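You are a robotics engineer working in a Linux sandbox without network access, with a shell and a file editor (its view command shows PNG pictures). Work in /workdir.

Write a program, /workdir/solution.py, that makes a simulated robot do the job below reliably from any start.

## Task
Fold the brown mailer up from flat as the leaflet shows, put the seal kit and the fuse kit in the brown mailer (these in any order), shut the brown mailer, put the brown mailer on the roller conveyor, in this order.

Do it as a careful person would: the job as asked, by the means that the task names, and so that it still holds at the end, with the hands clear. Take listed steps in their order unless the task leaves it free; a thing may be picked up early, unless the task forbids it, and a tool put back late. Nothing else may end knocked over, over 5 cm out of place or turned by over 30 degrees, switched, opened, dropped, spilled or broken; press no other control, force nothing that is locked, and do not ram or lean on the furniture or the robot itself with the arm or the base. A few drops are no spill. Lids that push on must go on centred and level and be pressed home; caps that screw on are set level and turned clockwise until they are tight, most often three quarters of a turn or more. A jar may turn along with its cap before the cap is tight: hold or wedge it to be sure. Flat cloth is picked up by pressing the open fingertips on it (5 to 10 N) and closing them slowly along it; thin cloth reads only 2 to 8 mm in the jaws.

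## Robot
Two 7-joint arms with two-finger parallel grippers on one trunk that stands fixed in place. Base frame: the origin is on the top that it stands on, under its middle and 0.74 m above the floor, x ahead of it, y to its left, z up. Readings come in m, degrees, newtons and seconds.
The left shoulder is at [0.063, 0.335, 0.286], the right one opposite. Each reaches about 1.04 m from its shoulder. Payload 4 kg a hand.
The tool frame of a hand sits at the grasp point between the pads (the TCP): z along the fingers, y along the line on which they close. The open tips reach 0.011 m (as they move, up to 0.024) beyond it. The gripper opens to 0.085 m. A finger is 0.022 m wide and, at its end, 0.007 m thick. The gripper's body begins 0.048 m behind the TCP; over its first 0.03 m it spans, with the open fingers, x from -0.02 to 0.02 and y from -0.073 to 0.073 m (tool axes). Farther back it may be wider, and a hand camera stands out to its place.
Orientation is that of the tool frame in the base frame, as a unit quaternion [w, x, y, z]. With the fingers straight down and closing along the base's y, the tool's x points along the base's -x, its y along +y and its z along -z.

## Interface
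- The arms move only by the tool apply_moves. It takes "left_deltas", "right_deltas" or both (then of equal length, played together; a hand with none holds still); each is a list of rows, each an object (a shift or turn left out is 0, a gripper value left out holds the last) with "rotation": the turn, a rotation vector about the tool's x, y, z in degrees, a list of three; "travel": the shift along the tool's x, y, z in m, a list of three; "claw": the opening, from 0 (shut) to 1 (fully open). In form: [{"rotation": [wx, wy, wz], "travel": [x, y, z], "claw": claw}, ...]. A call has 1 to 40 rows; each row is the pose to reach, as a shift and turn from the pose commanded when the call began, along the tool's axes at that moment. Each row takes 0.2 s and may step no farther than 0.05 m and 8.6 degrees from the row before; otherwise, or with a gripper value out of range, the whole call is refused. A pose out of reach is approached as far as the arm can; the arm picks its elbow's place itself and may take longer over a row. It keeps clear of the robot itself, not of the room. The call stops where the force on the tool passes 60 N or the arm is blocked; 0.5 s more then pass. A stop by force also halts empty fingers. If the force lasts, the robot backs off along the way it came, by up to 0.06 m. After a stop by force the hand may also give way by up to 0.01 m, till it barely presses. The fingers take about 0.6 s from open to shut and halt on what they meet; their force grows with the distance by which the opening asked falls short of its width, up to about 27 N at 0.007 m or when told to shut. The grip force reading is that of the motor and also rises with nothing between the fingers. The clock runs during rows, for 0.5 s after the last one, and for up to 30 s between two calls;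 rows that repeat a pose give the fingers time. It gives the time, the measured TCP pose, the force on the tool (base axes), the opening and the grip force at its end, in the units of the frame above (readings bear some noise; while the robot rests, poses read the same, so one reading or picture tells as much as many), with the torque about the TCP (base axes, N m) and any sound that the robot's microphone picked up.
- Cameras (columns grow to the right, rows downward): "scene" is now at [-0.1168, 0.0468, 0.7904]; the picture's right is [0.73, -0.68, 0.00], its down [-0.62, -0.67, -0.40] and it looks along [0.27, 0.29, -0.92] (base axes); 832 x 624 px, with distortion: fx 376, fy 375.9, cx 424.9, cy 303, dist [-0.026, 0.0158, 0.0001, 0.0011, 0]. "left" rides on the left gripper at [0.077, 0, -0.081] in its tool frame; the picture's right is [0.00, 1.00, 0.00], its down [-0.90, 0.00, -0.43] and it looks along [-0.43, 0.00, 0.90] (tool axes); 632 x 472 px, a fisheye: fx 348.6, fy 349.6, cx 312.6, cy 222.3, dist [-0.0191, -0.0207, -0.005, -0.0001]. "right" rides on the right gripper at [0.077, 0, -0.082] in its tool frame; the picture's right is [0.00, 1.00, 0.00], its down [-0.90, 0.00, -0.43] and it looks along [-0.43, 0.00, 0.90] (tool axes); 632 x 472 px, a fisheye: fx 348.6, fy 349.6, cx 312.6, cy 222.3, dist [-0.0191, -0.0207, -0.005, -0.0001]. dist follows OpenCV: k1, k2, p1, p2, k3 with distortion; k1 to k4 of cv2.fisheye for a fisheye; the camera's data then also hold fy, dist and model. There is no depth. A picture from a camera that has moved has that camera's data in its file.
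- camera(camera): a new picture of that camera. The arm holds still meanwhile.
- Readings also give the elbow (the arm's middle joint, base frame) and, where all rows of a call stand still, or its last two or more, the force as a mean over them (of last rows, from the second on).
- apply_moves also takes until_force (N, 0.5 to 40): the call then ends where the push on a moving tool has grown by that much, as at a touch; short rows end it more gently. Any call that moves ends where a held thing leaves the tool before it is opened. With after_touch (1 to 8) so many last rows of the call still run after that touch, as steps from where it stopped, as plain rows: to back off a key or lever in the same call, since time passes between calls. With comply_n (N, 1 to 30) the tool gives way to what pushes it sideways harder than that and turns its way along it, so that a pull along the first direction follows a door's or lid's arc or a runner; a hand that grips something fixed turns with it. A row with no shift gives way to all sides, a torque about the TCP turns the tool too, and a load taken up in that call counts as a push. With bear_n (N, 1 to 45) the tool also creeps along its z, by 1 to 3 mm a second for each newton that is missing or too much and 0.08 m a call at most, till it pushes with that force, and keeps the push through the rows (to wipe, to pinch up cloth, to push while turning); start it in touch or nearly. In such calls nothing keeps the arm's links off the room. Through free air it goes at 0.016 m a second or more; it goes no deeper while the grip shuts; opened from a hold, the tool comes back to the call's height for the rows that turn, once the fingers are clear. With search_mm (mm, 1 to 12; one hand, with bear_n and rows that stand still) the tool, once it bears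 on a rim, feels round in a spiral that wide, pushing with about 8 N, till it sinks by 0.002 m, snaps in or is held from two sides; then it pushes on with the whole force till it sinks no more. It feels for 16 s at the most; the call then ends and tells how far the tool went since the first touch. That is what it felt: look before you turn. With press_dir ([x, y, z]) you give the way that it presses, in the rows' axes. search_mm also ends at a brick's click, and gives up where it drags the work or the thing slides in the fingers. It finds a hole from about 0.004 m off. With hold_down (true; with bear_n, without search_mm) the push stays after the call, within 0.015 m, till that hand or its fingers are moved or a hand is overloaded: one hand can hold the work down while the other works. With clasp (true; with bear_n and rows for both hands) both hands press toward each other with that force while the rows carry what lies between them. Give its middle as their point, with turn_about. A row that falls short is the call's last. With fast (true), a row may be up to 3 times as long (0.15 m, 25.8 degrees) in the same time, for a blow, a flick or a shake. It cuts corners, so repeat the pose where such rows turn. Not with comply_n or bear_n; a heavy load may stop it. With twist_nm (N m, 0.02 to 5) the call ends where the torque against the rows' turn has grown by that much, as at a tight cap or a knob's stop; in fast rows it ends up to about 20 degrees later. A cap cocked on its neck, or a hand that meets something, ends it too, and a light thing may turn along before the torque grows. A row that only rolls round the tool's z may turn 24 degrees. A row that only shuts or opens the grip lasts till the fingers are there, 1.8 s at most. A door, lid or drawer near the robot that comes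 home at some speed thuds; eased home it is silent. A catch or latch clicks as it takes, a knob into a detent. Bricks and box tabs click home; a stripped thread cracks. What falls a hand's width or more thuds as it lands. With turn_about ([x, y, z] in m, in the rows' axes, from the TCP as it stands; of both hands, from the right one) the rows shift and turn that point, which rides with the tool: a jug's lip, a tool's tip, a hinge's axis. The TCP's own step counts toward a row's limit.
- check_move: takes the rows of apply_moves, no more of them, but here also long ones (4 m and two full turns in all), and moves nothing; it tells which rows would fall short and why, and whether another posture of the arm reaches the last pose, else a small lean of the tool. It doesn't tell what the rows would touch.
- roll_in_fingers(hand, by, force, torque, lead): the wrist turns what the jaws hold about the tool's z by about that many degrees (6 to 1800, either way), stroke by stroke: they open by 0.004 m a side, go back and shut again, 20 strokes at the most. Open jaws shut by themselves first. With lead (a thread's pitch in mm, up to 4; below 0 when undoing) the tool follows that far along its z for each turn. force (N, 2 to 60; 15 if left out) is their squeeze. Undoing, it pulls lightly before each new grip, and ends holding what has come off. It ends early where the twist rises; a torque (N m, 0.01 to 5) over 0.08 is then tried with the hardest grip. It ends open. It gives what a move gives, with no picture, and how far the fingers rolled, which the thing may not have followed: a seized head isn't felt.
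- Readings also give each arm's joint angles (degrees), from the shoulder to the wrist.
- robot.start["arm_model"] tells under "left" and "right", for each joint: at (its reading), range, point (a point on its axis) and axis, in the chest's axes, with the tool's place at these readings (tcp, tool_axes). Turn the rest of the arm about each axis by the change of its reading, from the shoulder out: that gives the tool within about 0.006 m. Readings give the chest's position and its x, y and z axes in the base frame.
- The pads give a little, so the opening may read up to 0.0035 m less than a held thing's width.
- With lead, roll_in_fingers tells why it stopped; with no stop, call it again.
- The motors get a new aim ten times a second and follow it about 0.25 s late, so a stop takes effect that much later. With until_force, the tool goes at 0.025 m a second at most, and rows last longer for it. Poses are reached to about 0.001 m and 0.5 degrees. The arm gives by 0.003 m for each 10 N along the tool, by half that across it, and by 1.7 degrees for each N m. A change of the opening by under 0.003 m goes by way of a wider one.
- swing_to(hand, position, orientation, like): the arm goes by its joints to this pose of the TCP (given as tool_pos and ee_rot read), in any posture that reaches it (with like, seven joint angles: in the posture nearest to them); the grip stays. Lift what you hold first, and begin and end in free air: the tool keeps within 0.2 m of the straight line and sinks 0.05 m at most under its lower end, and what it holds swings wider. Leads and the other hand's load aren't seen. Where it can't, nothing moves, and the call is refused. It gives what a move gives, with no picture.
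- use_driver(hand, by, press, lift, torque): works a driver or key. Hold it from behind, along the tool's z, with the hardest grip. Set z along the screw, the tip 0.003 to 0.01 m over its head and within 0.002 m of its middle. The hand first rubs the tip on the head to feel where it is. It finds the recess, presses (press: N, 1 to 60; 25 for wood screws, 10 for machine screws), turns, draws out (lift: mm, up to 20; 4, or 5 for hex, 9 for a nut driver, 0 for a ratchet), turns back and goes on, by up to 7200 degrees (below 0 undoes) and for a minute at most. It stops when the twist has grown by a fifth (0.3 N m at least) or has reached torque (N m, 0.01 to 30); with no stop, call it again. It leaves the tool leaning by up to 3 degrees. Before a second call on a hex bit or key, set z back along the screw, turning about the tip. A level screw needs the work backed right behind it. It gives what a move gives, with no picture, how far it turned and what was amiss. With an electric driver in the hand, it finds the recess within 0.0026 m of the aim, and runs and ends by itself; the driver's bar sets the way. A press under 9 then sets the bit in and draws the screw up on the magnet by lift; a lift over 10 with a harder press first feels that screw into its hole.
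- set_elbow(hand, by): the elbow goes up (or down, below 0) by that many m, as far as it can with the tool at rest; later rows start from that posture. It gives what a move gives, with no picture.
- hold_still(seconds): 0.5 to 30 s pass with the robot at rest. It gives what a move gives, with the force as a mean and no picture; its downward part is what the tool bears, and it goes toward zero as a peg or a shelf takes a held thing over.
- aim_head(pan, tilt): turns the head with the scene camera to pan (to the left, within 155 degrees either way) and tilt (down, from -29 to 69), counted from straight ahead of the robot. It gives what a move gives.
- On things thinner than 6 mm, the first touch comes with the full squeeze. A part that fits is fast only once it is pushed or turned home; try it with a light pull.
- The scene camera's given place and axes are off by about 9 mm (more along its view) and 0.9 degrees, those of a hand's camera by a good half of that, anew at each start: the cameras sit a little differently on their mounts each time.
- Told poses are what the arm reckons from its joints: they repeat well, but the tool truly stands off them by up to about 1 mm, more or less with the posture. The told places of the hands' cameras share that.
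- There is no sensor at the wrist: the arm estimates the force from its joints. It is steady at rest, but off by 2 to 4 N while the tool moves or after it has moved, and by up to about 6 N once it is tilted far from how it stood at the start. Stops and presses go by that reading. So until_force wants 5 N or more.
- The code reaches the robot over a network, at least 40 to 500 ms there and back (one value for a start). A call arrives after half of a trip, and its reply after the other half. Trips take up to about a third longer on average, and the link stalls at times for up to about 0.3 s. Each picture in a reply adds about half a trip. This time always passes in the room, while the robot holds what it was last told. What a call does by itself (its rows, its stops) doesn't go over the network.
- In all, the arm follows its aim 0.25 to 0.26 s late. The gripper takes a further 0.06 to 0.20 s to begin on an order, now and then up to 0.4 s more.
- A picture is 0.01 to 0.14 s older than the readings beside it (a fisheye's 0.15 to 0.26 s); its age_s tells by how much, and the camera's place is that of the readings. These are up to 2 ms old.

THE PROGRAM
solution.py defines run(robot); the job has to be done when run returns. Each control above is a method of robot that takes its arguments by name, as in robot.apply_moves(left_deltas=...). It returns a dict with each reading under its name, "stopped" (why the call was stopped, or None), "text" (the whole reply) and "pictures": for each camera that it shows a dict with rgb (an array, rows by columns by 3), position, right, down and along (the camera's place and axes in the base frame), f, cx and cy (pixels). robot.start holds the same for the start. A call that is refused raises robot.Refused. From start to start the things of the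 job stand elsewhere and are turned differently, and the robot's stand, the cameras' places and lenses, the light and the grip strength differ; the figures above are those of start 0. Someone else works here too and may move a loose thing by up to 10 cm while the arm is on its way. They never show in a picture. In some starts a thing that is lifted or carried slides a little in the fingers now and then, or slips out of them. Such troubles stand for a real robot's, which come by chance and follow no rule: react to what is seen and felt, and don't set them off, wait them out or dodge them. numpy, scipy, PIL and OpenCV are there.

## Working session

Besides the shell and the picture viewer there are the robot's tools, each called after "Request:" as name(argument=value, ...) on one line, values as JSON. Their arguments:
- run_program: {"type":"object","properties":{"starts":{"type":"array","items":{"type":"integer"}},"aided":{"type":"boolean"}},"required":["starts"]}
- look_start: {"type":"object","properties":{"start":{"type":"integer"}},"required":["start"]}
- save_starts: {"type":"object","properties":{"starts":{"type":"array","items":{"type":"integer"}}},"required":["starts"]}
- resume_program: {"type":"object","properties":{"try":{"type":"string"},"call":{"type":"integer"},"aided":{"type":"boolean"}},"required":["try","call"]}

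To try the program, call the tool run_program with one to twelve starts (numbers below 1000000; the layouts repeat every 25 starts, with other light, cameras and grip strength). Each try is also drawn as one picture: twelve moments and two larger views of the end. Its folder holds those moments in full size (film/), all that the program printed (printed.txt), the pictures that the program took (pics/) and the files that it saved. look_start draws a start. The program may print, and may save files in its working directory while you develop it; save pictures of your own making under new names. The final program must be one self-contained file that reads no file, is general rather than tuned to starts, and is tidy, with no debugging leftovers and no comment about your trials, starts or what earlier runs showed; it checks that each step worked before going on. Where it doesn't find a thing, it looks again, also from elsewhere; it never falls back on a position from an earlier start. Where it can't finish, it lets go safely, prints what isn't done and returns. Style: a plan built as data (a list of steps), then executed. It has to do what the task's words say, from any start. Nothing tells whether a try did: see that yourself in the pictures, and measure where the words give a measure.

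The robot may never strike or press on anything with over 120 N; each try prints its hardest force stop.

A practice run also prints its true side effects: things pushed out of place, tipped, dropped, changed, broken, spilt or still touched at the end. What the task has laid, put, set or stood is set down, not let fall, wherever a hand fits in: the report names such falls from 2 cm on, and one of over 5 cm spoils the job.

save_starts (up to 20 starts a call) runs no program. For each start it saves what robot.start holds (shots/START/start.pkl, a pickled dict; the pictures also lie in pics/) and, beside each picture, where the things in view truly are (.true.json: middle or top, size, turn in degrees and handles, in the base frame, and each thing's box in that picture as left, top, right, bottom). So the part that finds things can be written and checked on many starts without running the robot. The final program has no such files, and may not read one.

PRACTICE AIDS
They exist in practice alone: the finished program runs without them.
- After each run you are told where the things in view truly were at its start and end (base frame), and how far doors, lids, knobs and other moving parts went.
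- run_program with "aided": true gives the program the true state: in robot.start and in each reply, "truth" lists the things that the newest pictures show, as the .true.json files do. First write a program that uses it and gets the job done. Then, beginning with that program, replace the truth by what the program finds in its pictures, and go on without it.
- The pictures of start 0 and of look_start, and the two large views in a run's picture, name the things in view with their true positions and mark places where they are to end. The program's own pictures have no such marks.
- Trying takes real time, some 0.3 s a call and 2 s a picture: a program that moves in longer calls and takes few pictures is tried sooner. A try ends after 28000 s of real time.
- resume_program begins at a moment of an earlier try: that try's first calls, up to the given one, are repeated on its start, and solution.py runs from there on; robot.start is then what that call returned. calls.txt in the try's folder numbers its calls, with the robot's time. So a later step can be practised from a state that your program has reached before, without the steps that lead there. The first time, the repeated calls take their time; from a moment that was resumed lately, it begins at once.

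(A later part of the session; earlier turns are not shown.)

```bash
cd /workdir; cat s/c_fold.py
```

```text
# ---------------------------------------------------------------- folding

# Card keeps about 0.6 of a fold that is held for a while, so each crease is taken well beyond its place.
CREASE_SECONDS = 15
ROLL_Y = -0.015
LID_GIVE = 0.004
LEDGE_CLAW = 0.55
LEDGE_OFFSET = OPENING / 2 * LEDGE_CLAW + FINGER_THICKNESS / 2


def on_panel(lengths, angles):
    """Reach, height and slope at the end of a chain of panels, on the outer face of the last one."""
    slopes = np.cumsum(angles)
    reach, height = sum(polar(slope, length) for length, slope in zip(lengths, slopes))
    down, out = polar(slopes[-1], CARD / 2)
    return reach + out, CARD / 2 + height - down, slopes[-1]


def hold(arms, eyes, hand, pose, force=35):
    """Sets the fingertips on the mailer in this pose and leaves them pressing there."""
    above = pose.shifted(0.009 * UP)
    arms.travel(hand, above.backed(0.1))
    arms.move(hand, above.backed(0.07))
    eyes.confirm(hand)
    touched_early = arms.feel(hand, above, 8)
    expect(not touched_early and arms.feel(hand, above.shifted(-0.022 * UP)), "the holding hand did not land where it should")
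    arms.bear(hand, force)
    eyes.confirm(hand)


class Flap:
    """A flat flap that one hand lifts off the table: it lies along -y of `hinge` and is `length` long.

    The first finger to touch it is the one toward `first` times x of `hinge`.
    """

    def __init__(self, arms, hand, hinge, length, first=1):
        self.arms, self.hand, self.hinge, self.length, self.first = arms, hand, hinge, length, first
        self.tool = hinge.down(-Y)

    def finger(self, which, reach, height, lean=0.0, roll=0.0, yaw=0.0):
        """The pose that has the leading edge of a fingertip (first +1, second -1, 0 between them) at this spot."""
        across, offset = self.hinge.way(1, 0, 0), which * self.first * LEDGE_OFFSET
        tool = turn(across, lean) @ turn(self.hinge.way(0, -1, 0), self.first * roll) @ turn(UP, self.first * yaw) @ self.tool
        return tip_at(self.hinge.point(offset, -reach, height), tool, LEDGE_CLAW,
                      -FINGER_HALF_WIDTH, offset * np.sign(self.tool[:, 1] @ across))

    def get_under(self):
        """One fingertip pushes on the cut edge and raises it by friction; the other slips in below."""
        arms, hand, edge = self.arms, self.hand, self.length
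        arms.travel(hand, self.finger(1, edge + 0.008, 0.08, yaw=6))
        low = arms.sound_table(hand, arms.aim[hand])
        beside = self.finger(1, edge + 0.008, low, yaw=6)
        arms.move(hand, beside, beside)
        if arms.feel(hand, self.finger(1, edge - 0.007, low, yaw=6), 5, step=0.001):
            self.hinge = self.hinge.child(0, (arms.measured(hand).p - beside.p) @ self.hinge.way(0, 1, 0) - 0.006)
        edge -= 0.0038
        arms.move(hand, self.finger(1, edge, low, yaw=6), step=0.003, pause=1)
        arms.move(hand, self.finger(1, edge, low + 0.0095, roll=9, yaw=6), self.finger(1, edge, low + 0.0095, roll=9),
                  self.finger(-1, edge, low + 0.001, roll=9, yaw=-6), step=0.002, twist=2)

    def lifting(self, reach, height, lean, progress, depth):
        """A pose with the second finger `depth` under the edge; the hand comes square as `progress` goes to 1."""
        left = 1 - min(1.0, progress)
        return self.finger(-1, reach - 0.003 * left, height, lean, 9 * left, -6 * left).backed(-depth)


def raise_front_wall(arms, eyes, hand):
    """Lifts the wall by its edge and folds it over."""
    box = eyes.box
    flap = Flap(arms, hand, box.child(0, -FLOOR_Y), WALL)

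    def pushing(angle):
        return flap.finger(0, *on_panel([0.047], [angle])[:2], lean=22)

    hold(arms, eyes, OTHER[hand], tip_at(box.point(0, 0.025, CARD), box.down(Y, 0, 11), 1.0), 30)
    flap.get_under()
    arms.move(hand, *[flap.lifting(*(polar(a, WALL) + vec(0, CARD / 2)), min(22, 0.6 * (a - 10)), (a - 10) / 30, 0.009)
                      for a in range(20, 71, 10)], step=0.004, twist=3)
    arms.move(hand, *map(pushing, np.linspace(80, 157, 12)))
    arms.wait(CREASE_SECONDS)
    arms.move(hand, *map(pushing, np.linspace(150, 70, 8)), pushing(70).shifted(0.08 * UP))


def raise_back_wall(arms, eyes, hand):
    """Lifts the wall by the far end of the lid, lets it sink back, and then folds it over from low behind."""
    box = eyes.box
    flap = Flap(arms, hand, box.child(0, FLOOR_Y, 180), WALL + LID + TUCK - 0.0003)

    def lifting(angle, depth):
        reach, height, slope = on_panel((WALL, LID, TUCK), (angle, min(0.42 * angle, 13), min(0.12 * angle, 3)))
        lean = min(1.2 * slope, 35)
        if slope < 90 - lean:
            return flap.lifting(reach, height + CARD / 2, lean, slope / 16, depth)
        return flap.lifting(*(vec(reach, height) - polar(slope, depth)), lean, 1, 0)

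    def pushing(angle, radius=0.046):
        reach, height, _ = on_panel([radius], [angle])
        tool = turn(flap.hinge.way(1, 0, 0), np.interp(angle, (60, 150), (43, 35))) @ flap.tool
        return tip_at(flap.hinge.point(0, -reach, height), tool, 0, -FINGER_HALF_WIDTH)

    hold(arms, eyes, OTHER[hand], tip_at(box.point(0, -0.018, CARD), box.down(-Y, 0, -15), 1.0), 30)
    if eyes.folds.get("back", 0) < 30:
        flap.get_under()
        arms.move(hand, *[lifting(a, 0.011 + 0.0001 * a) for a in (4, 8, 12, 16, 20, 25, 30, 35, *np.linspace(40, 98, 9))],
                  step=0.02, twist=3)
        arms.move(hand, *[lifting(a, 0.02) for a in np.linspace(90, 20, 8)])
    else:
        arms.travel(hand, pushing(15, 0.25))
    arms.move(hand, pushing(20, 0.22), pushing(7, 0.17), pushing(28), step=0.015)
    arms.move(hand, *map(pushing, np.linspace(32, 166, 28)))
    arms.wait(CREASE_SECONDS)
    arms.move(hand, *map(pushing, np.linspace(160, 55, 10)), pushing(25, 0.06), pushing(8, 0.17), pushing(15, 0.25), pushing(40, 0.31))


def floor_hold(box, side, away, lean):
    """The pose that holds the floor down, `away` from its middle, while the other hand works at one end."""
    return tip_at(box.point(-away * side, 0.01, CARD), box.down(-side * X - 0.75 * Y, -lean * side, 4), 0)


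def fold_ears(arms, eyes, hand, side):
    """Swings the two ears of one end inward, pushing low down with the shut fingers."""
    box = eyes.box

    def at(x, y, z):
        return tip_at(box.point(side * x, y, z), box.down(-Y, side * 44, np.interp(y, (-0.06, 0.02), (10, 0))), 0)

    def pushing(wall, angle):
        cos, sin = polar(angle)
        off = CARD / 2 + 0.005 * abs(sin) + FINGER_HALF_WIDTH * abs(cos)
        return at(EAR_X + 0.039 * cos + off * sin, wall * (FLOOR_Y - 0.039 * sin + off * cos), 0.009)

    hold(arms, eyes, OTHER[hand], floor_hold(box, side, 0.02, 0))
    arms.travel(hand, at(0.15, -0.04, 0.1))
    for wall in (-1, 1):
        arms.move(hand, at(0.152, wall * 0.06, 0.02), at(0.15, wall * 0.106, 0.015), at(0.117, wall * 0.106, 0.009))
        arms.move(hand, *[pushing(wall, a) for a in np.linspace(-20, 155, 22)], pause=15)
        arms.move(hand, *[pushing(wall, a) for a in np.linspace(155, 70, 8)], at(0.14, 0, 0.02))
    arms.move(hand, at(0.15, 0, 0.1))


def raise_side(arms, box, hand, side):
    """Stands the outer wall up against the ears and breaks the two creases at its top."""
    length = SIDE_WALL + RIM + INNER_WALL + 0.002
    flap = Flap(arms, hand, box.child(side * FLOOR_X, 0, 90 * side), length, -side)
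    flap.get_under()
    arms.move(hand, *[flap.lifting(*(polar(a, length) + vec(0, CARD / 2)), min(a / 2, 15), a / 20, 0.012)
                      for a in (8, 12, 16, 20, 30, 40, 50, 60, 70)], step=0.008, twist=3)
    folds = ((80, 0, 0.047), (90, 0, 0.047), (93, 10, 0.047), (93, 25, 0.047), (93, 45, 0.047), (93, 60, 0.04),
             (93, 70, 0.03), (93, 80, 0.022), (93, 90, 0.018))
    arms.move(hand, *[flap.finger(0, *on_panel((SIDE_WALL, RIM, out), (wall, top / 2, top / 2))[:2], lean=15)
                      for wall, top, out in folds], step=0.005, pause=2)
    pose = arms.aim[hand]
    arms.move(hand, *[pose.shifted(box.way(side * x, 0, z)) for x, z in ((0, 0.04), (0.03, 0.06), (0.09, 0.06))], step=0.01)


def roll_side(arms, box, hand, side):
    """With the jaws astride the wall, combs the inner wall down and pinches it against the outer one."""
    outside = FLOOR_X + CARD / 2

    def astride(x, z, lean, gap, back=0.0):
        tool = box.down(Y, lean * side)
        inner = np.sign(tool[:, 1] @ box.way(-side, 0, 0))
        return tip_at(box.point(side * x, ROLL_Y, z), tool, gap / OPENING, 0, inner * (gap / 2 + back))

    def folding(wall, top, out, clear=0.0):
        reach, height, slope = on_panel((SIDE_WALL, RIM, out), (wall, top / 2, top / 2))
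        return astride(FLOOR_X + reach + clear, height + clear, 15, 0.06, np.interp(slope, (150, 180), (FINGER_THICKNESS, 0)))

    arms.travel(hand, folding(45, 50, 0.04, 0.04))
    arms.move(hand, folding(45, 50, 0.04), folding(60, 60, 0.04), folding(75, 70, 0.035), folding(88, 80, 0.03), step=0.008)
    comb = ((0.06, 0.064, 15, 0.105), (0.062, 0.06, 14, 0.094), (0.062, 0.054, 9, 0.09), (0.06, 0.044, 4, outside),
            (0.059, 0.034, 0, outside), (0.058, 0.014, 0, outside))
    arms.move(hand, *[astride(x, z, lean, outer - x) for x, z, lean, outer in comb], step=0.003)
    for z, gap in ((0.015, 0.024), (0.016, 0.016), (0.017, 0.008), (0.018, 0)):
        held = max(min(gap + 0.004, arms.width(hand)), DOUBLE_WALL)
        arms.move(hand, astride(outside - held, z, 0, held).opened(gap / OPENING), step=0.003, pause=2)
    expect(0.007 < arms.width(hand) < 0.013, "the inner wall did not come down against the outer one")


def latch_side(arms, box, hand, side):
    """Strokes the pinched inner wall down, and presses on its rim, till the tabs click into the floor."""
    tool = box.down(Y)

    def astride(z, gap):
        middle = box.point(side * (FLOOR_X + CARD / 2 - DOUBLE_WALL / 2), ROLL_Y, z)
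        return tip_at(middle, tool, DOUBLE_WALL / OPENING).opened(gap / OPENING)

    def on_rim(z):
        return tip_at(box.point(side * 0.0805, ROLL_Y, z), tool, 0)

    for _ in range(3):
        arms.move(hand, astride(0.009, 0), step=0.002, pause=2)
        arms.move(hand, astride(0.009, 0.005), astride(0.007, 0.005), astride(0.007, 0.008), step=0.001, pause=3)
        arms.move(hand, astride(0.012, 0.03), pause=2)
        arms.move(hand, astride(0.085, 0.03))
        arms.move(hand, on_rim(0.085), pause=2)
        arms.move(hand, on_rim(0.066), on_rim(0.051), step=0.003, pause=2)
        arms.move(hand, on_rim(0.085))
        if arms.sounds.count("click") >= 2:
            return
        arms.move(hand, astride(0.085, 0.05), pause=1)
        arms.move(hand, astride(0.018, 0.05), astride(0.018, 0), pause=4)
    raise Trouble("the tabs did not click home")


def fold_side(arms, eyes, hand, side):
    """Makes the double wall at one end."""
    hold(arms, eyes, OTHER[hand], floor_hold(eyes.box, side, 0.04, 6))
    if eyes.folds.get(("inner", side), 0) < 15 or eyes.folds["outer", side] < 30:
        raise_side(arms, eyes.box, hand, side)
    roll_side(arms, eyes.box, hand, side)
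    latch_side(arms, eyes.box, hand, side)


class Lid(NamedTuple):
    """The lid's axes when it is `angle` forward of upright: across it, off its inner face, and along it."""
    box: Frame
    angle: float

    @staticmethod
    def seen_by(eyes):
        return Lid(eyes.box, eyes.folds["back"] + eyes.folds["lid"] - 90)

    def way(self, across, off, along):
        return self.box.axes @ turn(X, self.angle) @ vec(across, -off, along)

    def point(self, across, off, along):
        return self.box.point(0, FLOOR_Y + 0.001, CARD / 2 + WALL) + self.way(across, off, along)

    def from_side(self, side, out, off, along, gap, back=0.0):
        """The pose astride an end of the lid, with a spot of the fingertip before it, `back` behind its pad, at this place.

        `out` counts from the wing's crease, `off` from the lid's middle plane and `along` from the lid's own crease.
        """
        cos, sin = polar(35)
        tool = axes(-self.way(side * cos, 0, sin), self.way(side * sin, 0, -cos))
        front = np.sign(tool[:, 1] @ self.way(0, 1, 0))
        return tip_at(self.point(side * (WING_X + out), off, along), tool, gap / OPENING, -FINGER_HALF_WIDTH, front * (gap / 2 + back))


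def crease_tuck(arms, eyes, hand, side):
    """While the other hand pinches the lid by one end, the shut fingers swing the tuck flap round."""
    lid, holder, tool = Lid.seen_by(eyes), OTHER[hand], eyes.box.down(Y, 0, 20)

    def astride(out, gap):
        return lid.from_side(side, out, gap / 2, 0.062, gap)

    def swinging(angle, radius=0.04):
        out, off = polar(angle, radius) + polar(angle - 90, CARD / 2)
        edge = np.interp(angle, (70, 110), (-FINGER_HALF_WIDTH, FINGER_HALF_WIDTH))
        return tip_at(lid.point(side * 0.025, off, LID + out), tool, 0, edge)

    arms.travel(holder, astride(0.08, 0.05))
    eyes.confirm(holder)
    arms.move(holder, astride(-0.019, 0.05), step=0.015)
    arms.move(holder, astride(-0.019, CARD).opened(0), pause=4)
    expect(0.001 < arms.width(holder) < 0.005, "the lid is not between the fingers")
    arms.travel(hand, swinging(-15, 0.09))
    arms.move(hand, swinging(-25), step=0.015)
    arms.move(hand, *map(swinging, np.linspace(3, 132, 20)), step=0.005, pause=14)
    arms.move(hand, *map(swinging, np.linspace(125, 50, 8)), swinging(30, 0.09))
    arms.move(holder, astride(-0.019, 0.04), pause=2)
    arms.move(holder, astride(0.08, 0.04), step=0.015)


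def crease_wing(arms, eyes, hand, side):
    """One finger swings the wing round, allowing for the lid's give; then the jaws press it back toward the lid."""
    box, lid = eyes.box, Lid.seen_by(eyes)

    def pose(out, off, gap, back=0.0, give=0.0):
        return lid._replace(angle=lid.angle + give).from_side(side, out, off, 0.042, gap, back)

    def swinging(angle):
        out, off = polar(angle, np.interp(angle, (0, 100), (0.038, 0.032))) + polar(angle - 90, CARD / 2)
        return pose(out, off, np.interp(angle, (0, 90), (0.005, 0.06)), np.interp(angle, (60, 120), (FINGER_THICKNESS, 0)),
                    np.interp(angle, (0, 30, 60, 90, 130), (10, 20, 22, 14, 5)))

    hold(arms, eyes, OTHER[hand], tip_at(box.point(-0.035 * side, -0.016, CARD), box.down(-side * X + 0.2 * Y, -7 * side, -2), 0))
    arms.travel(hand, pose(0.11, -0.026, 0.005))
    arms.move(hand, pose(0.038, -0.026, 0.005), step=0.015)
    arms.move(hand, *map(swinging, np.linspace(0, 135, 24)), pose(-0.033, 0.02, 0.03), step=0.005)
    arms.move(hand, pose(-0.033, 0.0105, 0.012), step=0.003, pause=20)
    arms.move(hand, pose(-0.033, 0.06, 0.08), step=0.006, pause=2)
    arms.move(hand, pose(0.06, 0.06, 0.08), step=0.015)


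def shut_lid(arms, eyes, hand, side):
    """While the other hand holds the rim at one end, one finger pushes the lid over and the other guides the tuck flap in."""
    box, lid, across = eyes.box, Lid.seen_by(eyes), -side * 0.012

    def jaws(lean):
        tool = box.down(-side * X, 0, lean)
        return tool, np.sign(tool[:, 1] @ box.way(0, 1, 0))

    def pushing(angle, along, gap=OPENING):
        tool, rear = jaws(np.clip(-angle, 0, 25))
        return tip_at(Lid(box, angle).point(across, -CARD / 2, along), tool, gap / OPENING, 0, rear * gap / 2)

    def tucking(angle, tuck, radius, lean):
        now, (tool, rear) = Lid(box, angle), jaws(lean)
        out, off = polar(tuck, radius) + polar(tuck - 90, CARD / 2)
        gap = (off + CARD / 2 - LID_GIVE) / (rear * tool[:, 1] @ now.way(0, -1, 0))
        return tip_at(now.point(across, off, LID + out), tool, gap / OPENING, 0, -rear * gap / 2)

    start = min(lid.angle, 50) - 14
    arms.travel(hand, pushing(start, 0.088).backed(0.09))
    on_rim = tip_at(box.point(side * 0.0845, -0.01, 0.0625), box.down(side * X, 29 * side, 24), 0, -FINGER_HALF_WIDTH)
    hold(arms, eyes, OTHER[hand], on_rim, 20)
    arms.move(hand, pushing(start, 0.088))
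    arms.move(hand, *[pushing(a, 0.088) for a in np.linspace(start, 56, 22)], step=0.008)
    arms.move(hand, pushing(56, 0.088, 0.05), pause=1)
    for fold in ((56, 55, 0.034, 0), (57, 75, 0.034, 0), (58, 95, 0.033, -3), (58, 114, 0.031, -5), (63, 112, 0.029, -5),
                 (69, 106, 0.026, -5)):
        arms.move(hand, tucking(*fold), step=0.003, pause=2)
    for push in ((77, 0.052, 0.075), (82, 0.07, 0.06), (87, 0.075, 0.052), (92, 0.075, 0.052)):
        arms.move(hand, pushing(*push), step=0.004, pause=1)
    arms.let_go()
    arms.wait(8)
    arms.move(hand, arms.aim[hand].shifted(0.06 * UP), step=0.01)
```

```bash
cd /workdir; cat s/d_pack.py s/e_plan.py
```

```text
# ---------------------------------------------------------------- moving the mailer on the table

BLANK_CENTRE, BLANK_GYRATION = vec(0, 0.053, 0), 0.145
DRAG_SPOTS = [(0, -0.04), (0, 0), (0, 0.05), (0, 0.1), (0, 0.16), (0.06, 0.01), (-0.06, 0.01), (0.12, 0), (-0.12, 0)]
FOLLOW = 0.6    # the part of a stroke by which the blank goes along


def wipe(arms, hand, poses, force):
    """Goes through the poses while pressing down, and lifts off."""
    arms.play({hand: arms.rows(hand, poses, step=0.008)}, bear_n=force, press_dir=(arms.aim[hand].axes.T @ -UP).tolist())
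    arms.play({hand: arms.rows(hand, [arms.aim[hand].shifted(0.05 * UP)])})


def drag_once(arms, box, shift):
    """Presses on the flat blank, near its middle and well inside the table's edges, and strokes it by `shift`."""
    def stroke(spot, yaw, lean):
        start = box.point(*spot, CARD) - (1 - FOLLOW) / 2 * shift
        return [tip_at(start + part * shift, Frame(0, 0, yaw).down(X, lean), 0) for part in np.linspace(0, 1, 5)]

    def merit(choice):
        hand, spot, yaw, lean = choice
        poses = stroke(spot, yaw, lean)
        room = min(0.035, path_leeway(hand, poses), *(0.18 - abs(pose.tip[0] - 0.08) for pose in poses))
        return room - np.linalg.norm(spot - BLANK_CENTRE[:2]) / 20 - abs(lean) / 5000

    hand, *choice = max(itertools.product(HANDS, DRAG_SPOTS, range(0, 360, 45), (0, -20, 20)), key=merit)
    start = stroke(*choice)[0]
    arms.travel(hand, start.shifted(0.02 * UP))
    expect(arms.feel(hand, start.shifted(-0.012 * UP)), "the fingers did not meet the blank")
    wipe(arms, hand, [arms.aim[hand], arms.aim[hand].shifted(shift)], 8)


def drag(arms, eyes, stops):
    """Draws the flat blank to each stop in turn; its heading is left as it comes."""
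    for stop in stops:
        for _ in range(8):
            need = stop.point(0, 0, 0) - eyes.box.point(0, 0, 0)
            if np.linalg.norm(need) < 0.012:
                break
            drag_once(arms, eyes.box, unit(need) * min(0.19, np.linalg.norm(need) / FOLLOW))
            arms.withdraw()
            eyes.find_mailer()
        else:
            raise Trouble("the blank does not follow the fingers")


# A push on the flat blank turns it about a point beyond its centre, the nearer the longer the push's lever is.
TUCK_EDGE, SIDE_EDGE, EAR_EDGE = (vec(0.072, 0.235, 0), -X), (vec(0.18, -0.05, 0), Y), (vec(-0.134, -0.075, 0), X)


def turn_blank(arms, eyes, edge, push, yaw):
    """Turns the flat blank anticlockwise to a heading, with a fingertip that slides on the table and pushes on its edge."""
    box = eyes.box
    pivot = BLANK_CENTRE + np.cross(UP, push) * BLANK_GYRATION ** 2 / np.cross(edge - BLANK_CENTRE, push)[2]
    frames = [box.child(*pivot[:2], angle).child(*-pivot[:2]) for angle in np.linspace(0, max(0, wrap(yaw - box.yaw)), 10)]

    def arc(camera, height=0.0):
        spots = [(box, 0.025), *((frame, 0.01) for frame in frames), (frames[-1], 0.02)]
        return [tip_at(frame.point(*edge - off * push) + height * UP, Frame(0, 0, camera).down(X), 0) for frame, off in spots]

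    hand, camera = max(itertools.product(HANDS, range(0, 360, 30)), key=lambda choice: path_leeway(choice[0], arc(choice[1])))
    arms.travel(hand, arc(camera, 0.08)[0])
    eyes.confirm(hand)
    arms.sound_table(hand, arms.aim[hand])
    wipe(arms, hand, arc(camera, arms.aim[hand].tip[2]), 6)
    eyes.box = frames[-1]
    arms.withdraw()
    expect(wrap(eyes.find_mailer().yaw - yaw) > -10, "the blank did not turn far enough")


def slide(arms, eyes, stops):
    """Takes the front wall between the fingers of the hand that is best placed and slides the mailer through the stops."""
    box = eyes.box

    def pinching(grip, frame, z=0.03, claw=0.0):
        _, along, camera, lean = grip
        tool = frame.down(camera * X, lean, -1)
        return tip_at(frame.point(along, -FLOOR_Y - 0.0005, 0.03), tool, claw).backed((z - 0.03) / -tool[2, 2])

    frames = [a.toward(b, t) for a, b in zip([box] + stops, stops) for t in np.linspace(0, 1, 12)]
    grip = max(itertools.product(HANDS, (-0.05, -0.025, 0.025, 0.05), (1, -1), (0, -12, 12)),
               key=lambda g: path_leeway(g[0], [pinching(g, f, claw=0.4) for f in frames]) - abs(g[3]) / 4000)
    hand = grip[0]
    arms.travel(hand, pinching(grip, box, 0.09, 0.4))
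    eyes.confirm(hand)
    expect(not arms.feel(hand, pinching(grip, box, claw=0.4), 10, 0.005), "the fingers came down on the front wall")
    arms.move(hand, pinching(grip, box), pause=3)
    expect(0.001 < arms.width(hand) < 0.005, "the front wall is not between the fingers")
    arms.move(hand, *[pinching(grip, f) for f in frames], step=0.012, twist=4)
    arms.move(hand, pinching(grip, stops[-1], claw=0.4), pause=2)
    arms.move(hand, pinching(grip, stops[-1], 0.11, 0.4))
    eyes.box = stops[-1]
    arms.withdraw()
    expect(eyes.find_mailer().near(stops[-1], 0.012, 5), "the mailer did not slide to its place")


def bring(arms, eyes, way):
    """Takes the mailer along what is left of a way, unless it stands at the end of it."""
    end, flat = way[-1], eyes.folds.get("front", 0) < 70

    def remoteness(frame):
        return np.hypot(frame.x - end.x, frame.y - end.y) + (0 if flat else 0.0025 * abs(wrap(frame.yaw - end.yaw)))

    if remoteness(eyes.box) > 0.016 and eyes.folds.get("lid", 0) < 20:
        (drag if flat else slide)(arms, eyes, [stop for stop in way if remoteness(stop) < remoteness(eyes.box)])


# ---------------------------------------------------------------- the kits

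class Transfer(NamedTuple):
    """A way to move a kit, held across its width with the camera toward its x."""
    hand: str
    shift: float    # of the grip, along the kit
    lean: float     # of the hand, along the kit
    tilt: float     # of the hand, across the kit
    start: Frame
    end: Frame

    def pose(self, place, base, gap):
        """The hand's pose for a kit whose underside is at the height `base`."""
        height = base + 0.007 + FINGER_HALF_WIDTH * 0.6 * abs(np.sin(np.radians(self.lean)))
        return tip_at(place.point(self.shift, 0, height), place.down(X, self.lean, self.tilt), gap / OPENING)


class Errand(NamedTuple):
    """Where a kit is to go: onto what height, how high up and over which spot, and in which holds it may be taken."""
    kit: Kit
    target: Frame
    base: float
    height: float
    via: tuple
    holds: list

    def path(self, way, gap):
        """The poses that lift the kit, carry it over and lower it to just above its target."""
        middle = way.start.toward(way.end, 0.5)
        middle = Frame(*self.via, middle.yaw) if self.via else middle
        over = [a.toward(b, t) for a, b in ((way.start, middle), (middle, way.end)) for t in np.linspace(0, 1, 4)]
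        return [way.pose(way.start, 0, gap), *(way.pose(place, self.height, gap) for place in over), way.pose(way.end, self.base + 0.012, gap)]

    def room(self, way):
        wide = self.kit.width + 0.02
        room = min(leeway(way.hand, way.pose(way.start, up, wide)) for up in (0, 0.03, 0.06, 0.1))
        if room < -0.005:
            return room - 1
        return min(room, path_leeway(way.hand, [*self.path(way, wide), way.pose(way.end, self.base + 0.1, wide)]))

    def best_way(self, place):
        """The way to take the kit from this place that leaves enough room and is least awkward."""
        def merit(way):
            awkward = abs(way.shift) / 4 + abs(way.lean) / 5000 + abs(way.tilt) / 1000 + abs(wrap(way.start.yaw - way.end.yaw)) / 1e5
            return 3 * min(0.018, self.room(way)) - awkward

        return max((Transfer(hand, *held, place.child(0, 0, first), self.target.child(0, 0, last))
                    for hand, held, first, last in itertools.product(HANDS, self.holds, (0, 180), (0, 180))), key=merit)


def hover_over_kit(arms, eyes, errand):
    """Brings an open hand over the kit, wherever it lies by now; returns the way to move it from there."""
    kit, place = errand.kit, eyes.place_of(errand.kit)
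    del eyes.kits[kit]
    for _ in range(3):
        way = errand.best_way(place)
        expect(errand.room(way) > -0.005, f"the {kit.name} is out of reach")
        arms.rest(OTHER[way.hand], 75)
        arms.travel(way.hand, way.pose(way.start, 0.1, kit.width + 0.02))
        arms.wait(0.5)
        expect(place := eyes.kit_in(eyes.view(way.hand), kit, way.start, 0.13), f"the {kit.name} is not where it was")
        place = place._replace(yaw=way.start.yaw + wrap(2 * (place.yaw - way.start.yaw)) / 2)
        if place.near(way.start, 0.015, 10):
            return way._replace(start=place)
        arms.rest(way.hand)
    raise Trouble(f"the {kit.name} does not keep its place")


def move_kit(arms, eyes, errand):
    """Picks a kit up from the table and sets it down at its target, allowing for how it sits in the fingers."""
    kit, way = errand.kit, hover_over_kit(arms, eyes, errand)
    hand, wide = way.hand, kit.width + 0.02

    def carry(*poses):
        stopped = arms.play({hand: arms.rows(hand, [pose.opened(0) for pose in poses], step=0.018)})
        expect(not stopped and arms.width(hand) > kit.width / 2, f"the {kit.name} did not get there: {stopped}")

    grasp, *over, _ = errand.path(way, kit.width)
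    arms.move(hand, way.pose(way.start, 0.03, wide))
    expect(not arms.feel(hand, way.pose(way.start, 0, wide), 8, 0.004), f"the fingers came down on the {kit.name}")
    arms.move(hand, grasp.opened(0), pause=2)
    expect(abs(arms.width(hand) - kit.width) < 0.006, f"the {kit.name} is not between the fingers")
    carry(*over, over[-1])
    way = way._replace(shift=way.shift - eyes.slip_of(hand, kit, way.end, errand.height))
    carry(*errand.path(way, kit.width)[-2:])
    arms.feel(hand, arms.aim[hand].shifted(-0.018 * UP), 5)
    loose = arms.aim[hand].shifted(0.001 * UP).opened((kit.width + 0.005) / OPENING)
    arms.move(hand, loose, pause=3)
    arms.move(hand, loose.shifted(0.1 * UP), step=0.015)
    return hand


def beside_mast(place):
    return place.x < 0.06 and abs(place.y) < 0.25


def park_kit(arms, eyes, kit, spot, via):
    """Puts a kit down out of the way of the folding; one that lies beside the mast is first drawn clear of it."""
    holds = list(itertools.product((0, -0.02, 0.02, -0.03, 0.03), (0, -14, 14, -28, 28, -38, 38, -48, 48), (0, -8, 8)))
    place = eyes.place_of(kit)
    for target, over in [(place._replace(x=0.17), ()), (spot, via)] if beside_mast(place) else [(spot, via)]:
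        hand = move_kit(arms, eyes, Errand(kit, target, 0, 0.03, over, holds))
        arms.wait(0.5)
        expect(place := eyes.kit_in(eyes.view(hand), kit, target, 0.03), f"the {kit.name} does not lie where it was put")
        eyes.kits[kit] = place


def pack_kit(arms, eyes, kit, spot, yaw, base):
    """Lays a kit in the middle of the open mailer. One that an upright hand cannot fetch is first put back on its spot."""
    if eyes.is_packed(kit):
        return
    via = min((eyes.box.child(0.2 * side, 0) for side in (1, -1)), key=lambda end: np.hypot(end.x - spot.x, end.y - spot.y))
    errand = Errand(kit, eyes.box.child(0, 0.001, yaw), base, 0.085, via[:2], [(0, 0, 0)])
    if errand.room(errand.best_way(eyes.place_of(kit))) < 0.002:
        park_kit(arms, eyes, kit, spot, ())
    move_kit(arms, eyes, errand)
    arms.withdraw()
    expect(eyes.is_packed(kit), f"the {kit.name} is not seen in the mailer")


# ---------------------------------------------------------------- carrying the mailer

class Clasp(NamedTuple):
    """The shut mailer between the two hands: its place, the height of its floor, and how far each hand presses in."""
    place: Frame
    base: float
    squeeze: float

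    def toward(self, other, part):
        return Clasp(self.place.toward(other.place, part), *(a + part * (b - a) for a, b in zip(self[1:], other[1:])))

    def pose(self, hand, far_hand):
        """The pose of a hand against its end; the hand that is farther from the conveyor leans far out."""
        box, side = self.place, -SIGN[hand]
        tool = turn(box.way(-1, 0, 0), 28) @ box.down(-side * X, side * (42 if hand == far_hand else 6))
        return tip_at(box.point(side * (FLOOR_X + CARD / 2 - self.squeeze), 0, self.base + 0.034), tool, 0.55, FINGER_HALF_WIDTH)


def carry_to_conveyor(arms, eyes, conveyor, via):
    """Clasps the mailer by its ends, lifts it round the arm's foot by way of two spots and sets it down on the rollers."""
    box, goal, tight = eyes.box, Frame(min(conveyor.x + 0.14, 0.18), conveyor.y, -90), 0.006
    far_hand = "right" if conveyor.y > 0 else "left"

    def go(*stops, step=0.015, **options):
        clasps = []
        for a, b in zip(stops, stops[1:]):
            length = np.linalg.norm([a.place.x - b.place.x, a.place.y - b.place.y, a.base - b.base, wrap(a.place.yaw - b.place.yaw) / 200])
            count = int(length / step + abs(a.squeeze - b.squeeze) / 0.002) + 1
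            clasps += [a.toward(b, part) for part in np.arange(1, count + 1) / count]
        return arms.play({hand: [clasp.pose(hand, far_hand) for clasp in clasps] for hand in HANDS}, **options)

    def shift(shifts, **options):
        return arms.play({hand: arms.rows(hand, [arms.aim[hand].shifted(shifts[hand])], 0.003) for hand in HANDS}, **options)

    def held():
        barely = [Clasp(box, 0, 0.6 * tight).pose(hand, far_hand).p for hand in HANDS]
        return np.linalg.norm(arms.measured("left").p - arms.measured("right").p) > np.linalg.norm(barely[0] - barely[1])

    expect(all(leeway(hand, Clasp(box, 0, -0.02).pose(hand, far_hand)) > 0 for hand in HANDS), "the mailer is out of reach")
    for hand in HANDS:
        arms.travel(hand, Clasp(box, 0.08, -0.02).pose(hand, far_hand))
    eyes.confirm(far_hand)
    expect(not go(Clasp(box, 0.08, -0.02), Clasp(box, 0, -0.02), step=0.005, until_force=10), "a hand came down on the mailer")
    eyes.confirm(far_hand)
    try:
        go(Clasp(box, 0, -0.02), Clasp(box, 0, tight), Clasp(box, 0, tight), Clasp(box, 0.015, tight), step=0.005)
        expect(held(), "the mailer is not between the hands")
        stopped = go(Clasp(box, 0.015, tight), Clasp(box, 0.18, tight), *(Clasp(Frame(*spot, goal.yaw), 0.2, tight) for spot in via),
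                     Clasp(goal._replace(x=max(goal.x, 0.2)), 0.16, tight), Clasp(goal, 0.1, tight), Clasp(goal, ROLLER_TOP + 0.025, tight))
        expect(not stopped and held(), f"the mailer did not get to the conveyor: {stopped}")
    finally:
        if held():
            depth = min(arms.aim[hand].tip[2] for hand in HANDS) - 0.025
            shift({hand: -depth * UP for hand in HANDS}, until_force=6)
        shift({hand: 0.025 * SIGN[hand] * Y for hand in HANDS})
    arms.play({hand: arms.rows(hand, [arms.aim[hand].shifted(0.1 * UP)]) for hand in HANDS})
    arms.withdraw()
    expect(eyes.is_on_conveyor(goal), "the mailer is not seen on the conveyor")


# ---------------------------------------------------------------- the plan

class Bench(NamedTuple):
    """Where the work is done. A way is a list of frames to slide the mailer through; it is worked on at the last one."""
    parking: list       # where the kits wait, the farther spot first
    parking_via: tuple  # the spot they are carried over on the way there, if any
    turning: list       # edge and push, heading to be reached, way
    front: tuple        # hand, way
    back: tuple         # hand, way
    ears: list          # hand, side, way
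    sides: list         # hand, side, way
    tuck: tuple         # hand, side, way
    wings: list         # hand, side, way
    packing: list       # way
    shutting: tuple     # hand, side, way
    carrying: list      # the spots that the shut mailer is carried over


TURNED_LEFT, TURNED_RIGHT, SQUARE = Frame(0.19, 0, -46), Frame(0.19, 0, -134), Frame(0.2, 0, -90)

OPEN_BENCH = Bench(
    parking=[Frame(0.215, -0.347, 0), Frame(0.2, -0.265, 0)], parking_via=(), turning=[],
    front=("left", [Frame(0.215, 0.14, 90)]), back=("left", [Frame(0.215, 0.03, 20), Frame(0.208, 0.005, -30), TURNED_LEFT]),
    ears=[("right", 1, [TURNED_LEFT]), ("left", -1, [SQUARE, TURNED_RIGHT])],
    sides=[("left", -1, [TURNED_RIGHT]), ("right", 1, [SQUARE, TURNED_LEFT])],
    tuck=("right", -1, [SQUARE]), wings=[("right", 1, [SQUARE]), ("left", -1, [SQUARE])],
    packing=[SQUARE], shutting=("left", 1, [SQUARE]), carrying=[(0.29, 0.12), (0.3, 0.4)])

LEAFLET_BENCH = Bench(
    parking=[Frame(0.58, 0.325, 90), Frame(0.58, 0.2, 90)], parking_via=(0.3, 0.2),
    turning=[(TUCK_EDGE, -25, [Frame(0.04, -0.07, -90), Frame(0.04, 0.03, -90)]), (SIDE_EDGE, 45, [Frame(0.02, 0.06, -25)]),
             (EAR_EDGE, 96, [Frame(0.175, 0.125, 45)])],
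    front=("left", [Frame(0.212, 0.195, 96)]), back=("left", [Frame(0.21, 0.25, 60), Frame(0.255, 0.262, -30)]),
    ears=[("left", 1, [Frame(0.315, 0.295, 65)]), ("left", -1, [Frame(0.3, 0.325, 115), Frame(0.28, 0.3, 170), Frame(0.31, 0.235, -135)])],
    sides=[("left", -1, [Frame(0.31, 0.235, -135)]), ("right", 1, [Frame(0.28, 0.21, -115), Frame(0.283, 0.16, -95)])],
    tuck=("right", -1, [Frame(0.188, 0.133, -90)]),
    wings=[("left", -1, [Frame(0.188, 0.133, -90)]), ("left", 1, [Frame(0.285, 0.195, 45)])],
    packing=[Frame(0.285, 0.195, 45)], shutting=("left", 1, [Frame(0.23, 0.12, -40), Frame(0.23, 0.06, -90)]),
    carrying=[(0.29, -0.12), (0.3, -0.4)])


class Step(NamedTuple):
    """What is to be done, along which way the mailer is brought first, and the folds that it must show afterwards.

    A fold below zero is one that bends back in passing: it is measured, but not asked for.
    """
    says: str
    act: Callable
    args: tuple
    way: list = []
    folds: dict = {}
    slack: float = 18


def make_plan(bench, kits, conveyor):
    """The steps of the job, in the leaflet's order."""
    def both_ears(wall, angle):
        return {(wall + " ear", side): angle for side in (1, -1)}

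    def parking_order(kit):
        return beside_mast(kits[kit]), np.hypot(kits[kit].x - bench.parking[0].x, kits[kit].y - bench.parking[0].y)

    spots = dict(zip(sorted(kits, key=parking_order), bench.parking))
    return [
        *(Step(f"put the {kit.name} aside", park_kit, (kit, spot, bench.parking_via)) for kit, spot in spots.items()),
        *(Step("turn the blank", turn_blank, (*edge, yaw), way) for edge, yaw, way in bench.turning),
        Step("raise the front wall", raise_front_wall, bench.front[:1], bench.front[1], {"front": 92, **both_ears("front", -28)}),
        Step("measure the mailer from all sides", lambda arms, eyes: eyes.calibrate(1), (), bench.back[1]),
        Step("raise the back wall", raise_back_wall, bench.back[:1], bench.back[1], {"back": 90, "lid": -41, **both_ears("back", -40)}),
        *(Step("fold in the ears of one end", fold_ears, (hand, side), way, {("front ear", side): 86, ("back ear", side): 86})
          for hand, side, way in bench.ears),
        *(Step("roll in the wall of one end", fold_side, (hand, side), way, {("outer", side): 90, ("rim", side): 88, ("inner", side): 91})
          for hand, side, way in bench.sides),
        Step("bend the tuck flap", crease_tuck, bench.tuck[:2], bench.tuck[2], {"tuck": 74}),
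        *(Step("bend a wing of the lid", crease_wing, (hand, side), way, {("wing", side): 94}) for hand, side, way in bench.wings),
        Step("put the fuse kit in the mailer", pack_kit, (FUSE_KIT, spots[FUSE_KIT], 90, CARD), bench.packing),
        Step("put the seal kit in the mailer", pack_kit, (SEAL_KIT, spots[SEAL_KIT], 0, CARD + KIT_HEIGHT), bench.packing),
        Step("shut the mailer", shut_lid, bench.shutting[:2], bench.shutting[2], {"lid": 90, "tuck": 89, "back": 91}, 7),
        Step("put the mailer on the conveyor", carry_to_conveyor, (conveyor, bench.carrying))]


def survey(arms, eyes):
    """Looks the table over and makes the plan."""
    arms.note(arms.robot.aim_head(pan=0, tilt=66))
    arms.withdraw()
    eyes.calibrate(2)
    eyes.note_clutter()
    kits = {kit: eyes.place_of(kit) for kit in (FUSE_KIT, SEAL_KIT)}
    return make_plan(LEAFLET_BENCH if eyes.leaflet_ahead() else OPEN_BENCH, kits, eyes.find_conveyor())


def perform(arms, eyes, step, again):
    """Does one step and checks the folds that it should leave."""
    if step.way or step.folds or again:
        eyes.find_mailer({crease: eyes.folds.get(crease, 0) for crease in step.folds} if again else {})
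    if step.way:
        bring(arms, eyes, step.way)
    step.act(arms, eyes, *step.args)
    arms.withdraw()
    if step.folds:
        eyes.find_mailer(step.folds)
        wrong = [crease for crease, angle in step.folds.items() if angle > 0 and abs(eyes.folds[crease] - angle) > step.slack]
        expect(not wrong, f"these folds are not as they should be: {wrong}")


def persist(arms, what, action):
    """Tries an action up to four times, drawing the hands back after each failure."""
    for attempt in range(4):
        try:
            return action(attempt > 0)
        except (Trouble, arms.robot.Refused) as trouble:
            print(f"Could not {what}: {trouble}.")
            arms.withdraw(broken_off=True)
    raise Trouble(f"could not {what}")


def run(robot):
    arms = Arms(robot)
    eyes, plan = Eyes(robot, arms), []
    try:
        plan = persist(arms, "look the table over", lambda again: survey(arms, eyes))
        while plan:
            arms.sounds = ""
            persist(arms, plan[0].says, lambda again: perform(arms, eyes, plan[0], again))
            plan.pop(0)
        print("The mailer is folded, packed, shut and on the conveyor.")
    except (Trouble, robot.Refused) as trouble:
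        print(f"Stopped: {trouble}. Not done: {'; '.join(step.says for step in plan) or 'the whole job'}.")
```

```bash
cd /workdir; for d in runs/042_* runs/043_*; do echo -n "$d: "; awk '/bend a wing/{w=1} /put the fuse kit in/{w=0} w&&/confirm/{printf "%s %s %s %s %s| ", $3,$4,$5,$6,$7}' $d/log.txt | cut -c1-230; echo; done
```

```text
runs/042_start25: (230, 0) (93, 0) e(-1.0| (235, 0) (44, 1) e(3.0| (242, 0) (79, 0) e(-0.1| (251, 0) (43, 1) e(2.9| 

runs/042_start26: (232, 0) (88, 0) e(0.1| (229, 0) (42, 0) e(2.1| (213, 0) (93, 1) e(0.6| (222, 0) (45, 1) e(3.6| 

runs/042_start27: (236, 3) (69, 2) e(1.2| (225, 0) (43, 1) e(4.2| (176, 3) (94, 2) e(1.6| (233, 0) (84, 0) e(0.1| (217, 5) (34, 8) e(-2.9| 

runs/042_start28: (243, 0) (89, 0) e(0.5| (201, 26) (32, 10) e(5.5| (184, 0) (84, 2) e(0.6| (244, 0) (90, 0) e(-1.1| (230, 0) (41, 1) e(-2.1| 

runs/042_start29: (228, 0) (94, 0) e(-0.2| (231, 0) (44, 1) e(2.8| (201, 0) (74, 0) e(0.4| (214, 0) (26, 1) e(2.4| 

runs/042_start37: (203, 0) (86, 1) e(0.2| (197, 4) (43, 2) e(4.2| (209, 0) (80, 0) e(0.1| (213, 1) (47, 1) e(4.1| 

runs/042_start40: (211, 0) (92, 0) e(0.7| (193, 18) (44, 0) e(4.7| (216, 0) (93, 0) e(1.2| (199, 0) (44, 1) e(4.2| 

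runs/042_start48: (227, 0) (104, 4) e(-0.4| (208, 17) (44, 0) e(3.6| (209, 0) (86, 0) e(-0.8| (215, 4) (43, 1) e(3.2| 

runs/042_start57: (227, 0) (92, 0) e(0.0| (223, 0) (45, 1) e(3.0| (216, 0) (76, 0) e(0.2| (210, 16) (46, 0) e(3.2| 

runs/042_start69: (225, 0) (90, 0) e(0.3| (209, 5) (40, 2) e(4.3| (174, 0) (73, 0) e(0.3| (239, 0) (81, 0) e(-0.4| (216, 4) (42, 1) e(-3.4| 

runs/043_start52: (235, 0) (88, 1) e(-0.0| (220, 0) (42, 1) e(3.0| (180, 0) (109, 0) e(-0.1| (243, 0) (91, 0) e(-1.7| (235, 0) (42, 1) e(-2.7| 

runs/043_start55: (191, 0) (95, 0) e(-0.5| the mailer is not where| (120, 58) (44, 0) e(5.5| (196, 0) (94, 0) e(0.0| (180, 22) (46, 0) e(4.0| (208, 0) (137, 0) e(0.3| (218, 1) (92, 1) e(-0.4| (193, 20) (44, 1) e(3.6| 

runs/043_start56: (214, 0) (99, 0) e(-0.2| (215, 0) (45, 1) e(3.8| (212, 0) (86, 0) e(0.5| (216, 0) (44, 1) e(3.5| 

runs/043_start58: (201, 0) (90, 0) e(0.3| (198, 3) (45, 1) e(4.3| (204, 0) (110, 1) e(0.8| (200, 4) (45, 1) e(3.8| 

runs/043_start59: (210, 0) (103, 0) e(-0.2| (196, 10) (47, 1) e(3.8| (209, 0) (87, 0) e(-0.5| (209, 0) (46, 1) e(1.5| 

runs/043_start60: (202, 0) (98, 0) e(1.0| (209, 0) (46, 0) e(4.0| (213, 0) (95, 0) e(1.2| (207, 0) (45, 1) e(2.2| 

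runs/043_start61: (207, 0) (90, 0) e(1.3| (205, 5) (45, 1) e(4.3| (208, 0) (95, 0) e(0.2| (199, 1) (43, 1) e(4.2| 

runs/043_start63: (219, 0) (90, 0) e(0.2| (205, 11) (45, 1) e(4.2| (211, 0) (96, 0) e(1.0| (210, 0) (44, 1) e(4.0| 

runs/043_start64: (205, 0) (91, 0) e(1.1| (210, 0) (46, 0) e(2.1| (214, 0) (97, 0) e(0.5| (214, 0) (46, 1) e(1.5| 

runs/043_start66: (200, 0) (90, 0) e(0.7| (187, 22) (42, 2) e(4.7| (212, 0) (93, 0) e(0.3| (198, 10) (45, 0) e(4.3| 

runs/043_start67: (199, 0) (111, 0) e(1.4| (205, 1) (47, 1) e(4.4| (213, 0) (88, 0) e(0.7| (206, 3) (47, 0) e(3.7| 

runs/043_start68: (226, 0) (88, 3) e(1.5| (237, 0) (46, 1) e(2.5| (216, 0) (106, 0) e(0.7| (225, 0) (48, 1) e(2.7| 
```

```bash
cd /workdir; cat w/mk; sh w/mk final; wc -l solution.py; grep -nE "DEV|truth|open\(|pickle|import |print\(|TODO|run 0|start [0-9]" solution.py; python3 -m pyflakes solution.py 2>&1 | head; awk 'length>140' solution.py | wc -l; awk '{ if (length>m) m=length } END {print m}' solution.py; python3 -c "import solution"; cp solution.py old/solution_final1.py
```

```text
cd /workdir; if [ "$1" = final ]; then cat s/a_*.py s/b_*.py s/c_*.py s/d_*.py s/e_*.py > solution.py; else cat s/a_*.py s/b_*.py s/c_*.py s/d_*.py s/e_*.py s/dev.py s/opt.py > solution.py; fi; python3 -m py_compile solution.py
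1528 solution.py
6:import itertools
7:from typing import Callable, NamedTuple
9:import cv2
10:import numpy as np
11:from scipy.optimize import least_squares
12:from scipy.spatial.transform import Rotation
1512:            print(f"Could not {what}: {trouble}.")
1526:        print("The mailer is folded, packed, shut and on the conveyor.")
1528:        print(f"Stopped: {trouble}. Not done: {'; '.join(step.says for step in plan) or 'the whole job'}.")
python3.13: No module named pyflakes
3
144
```

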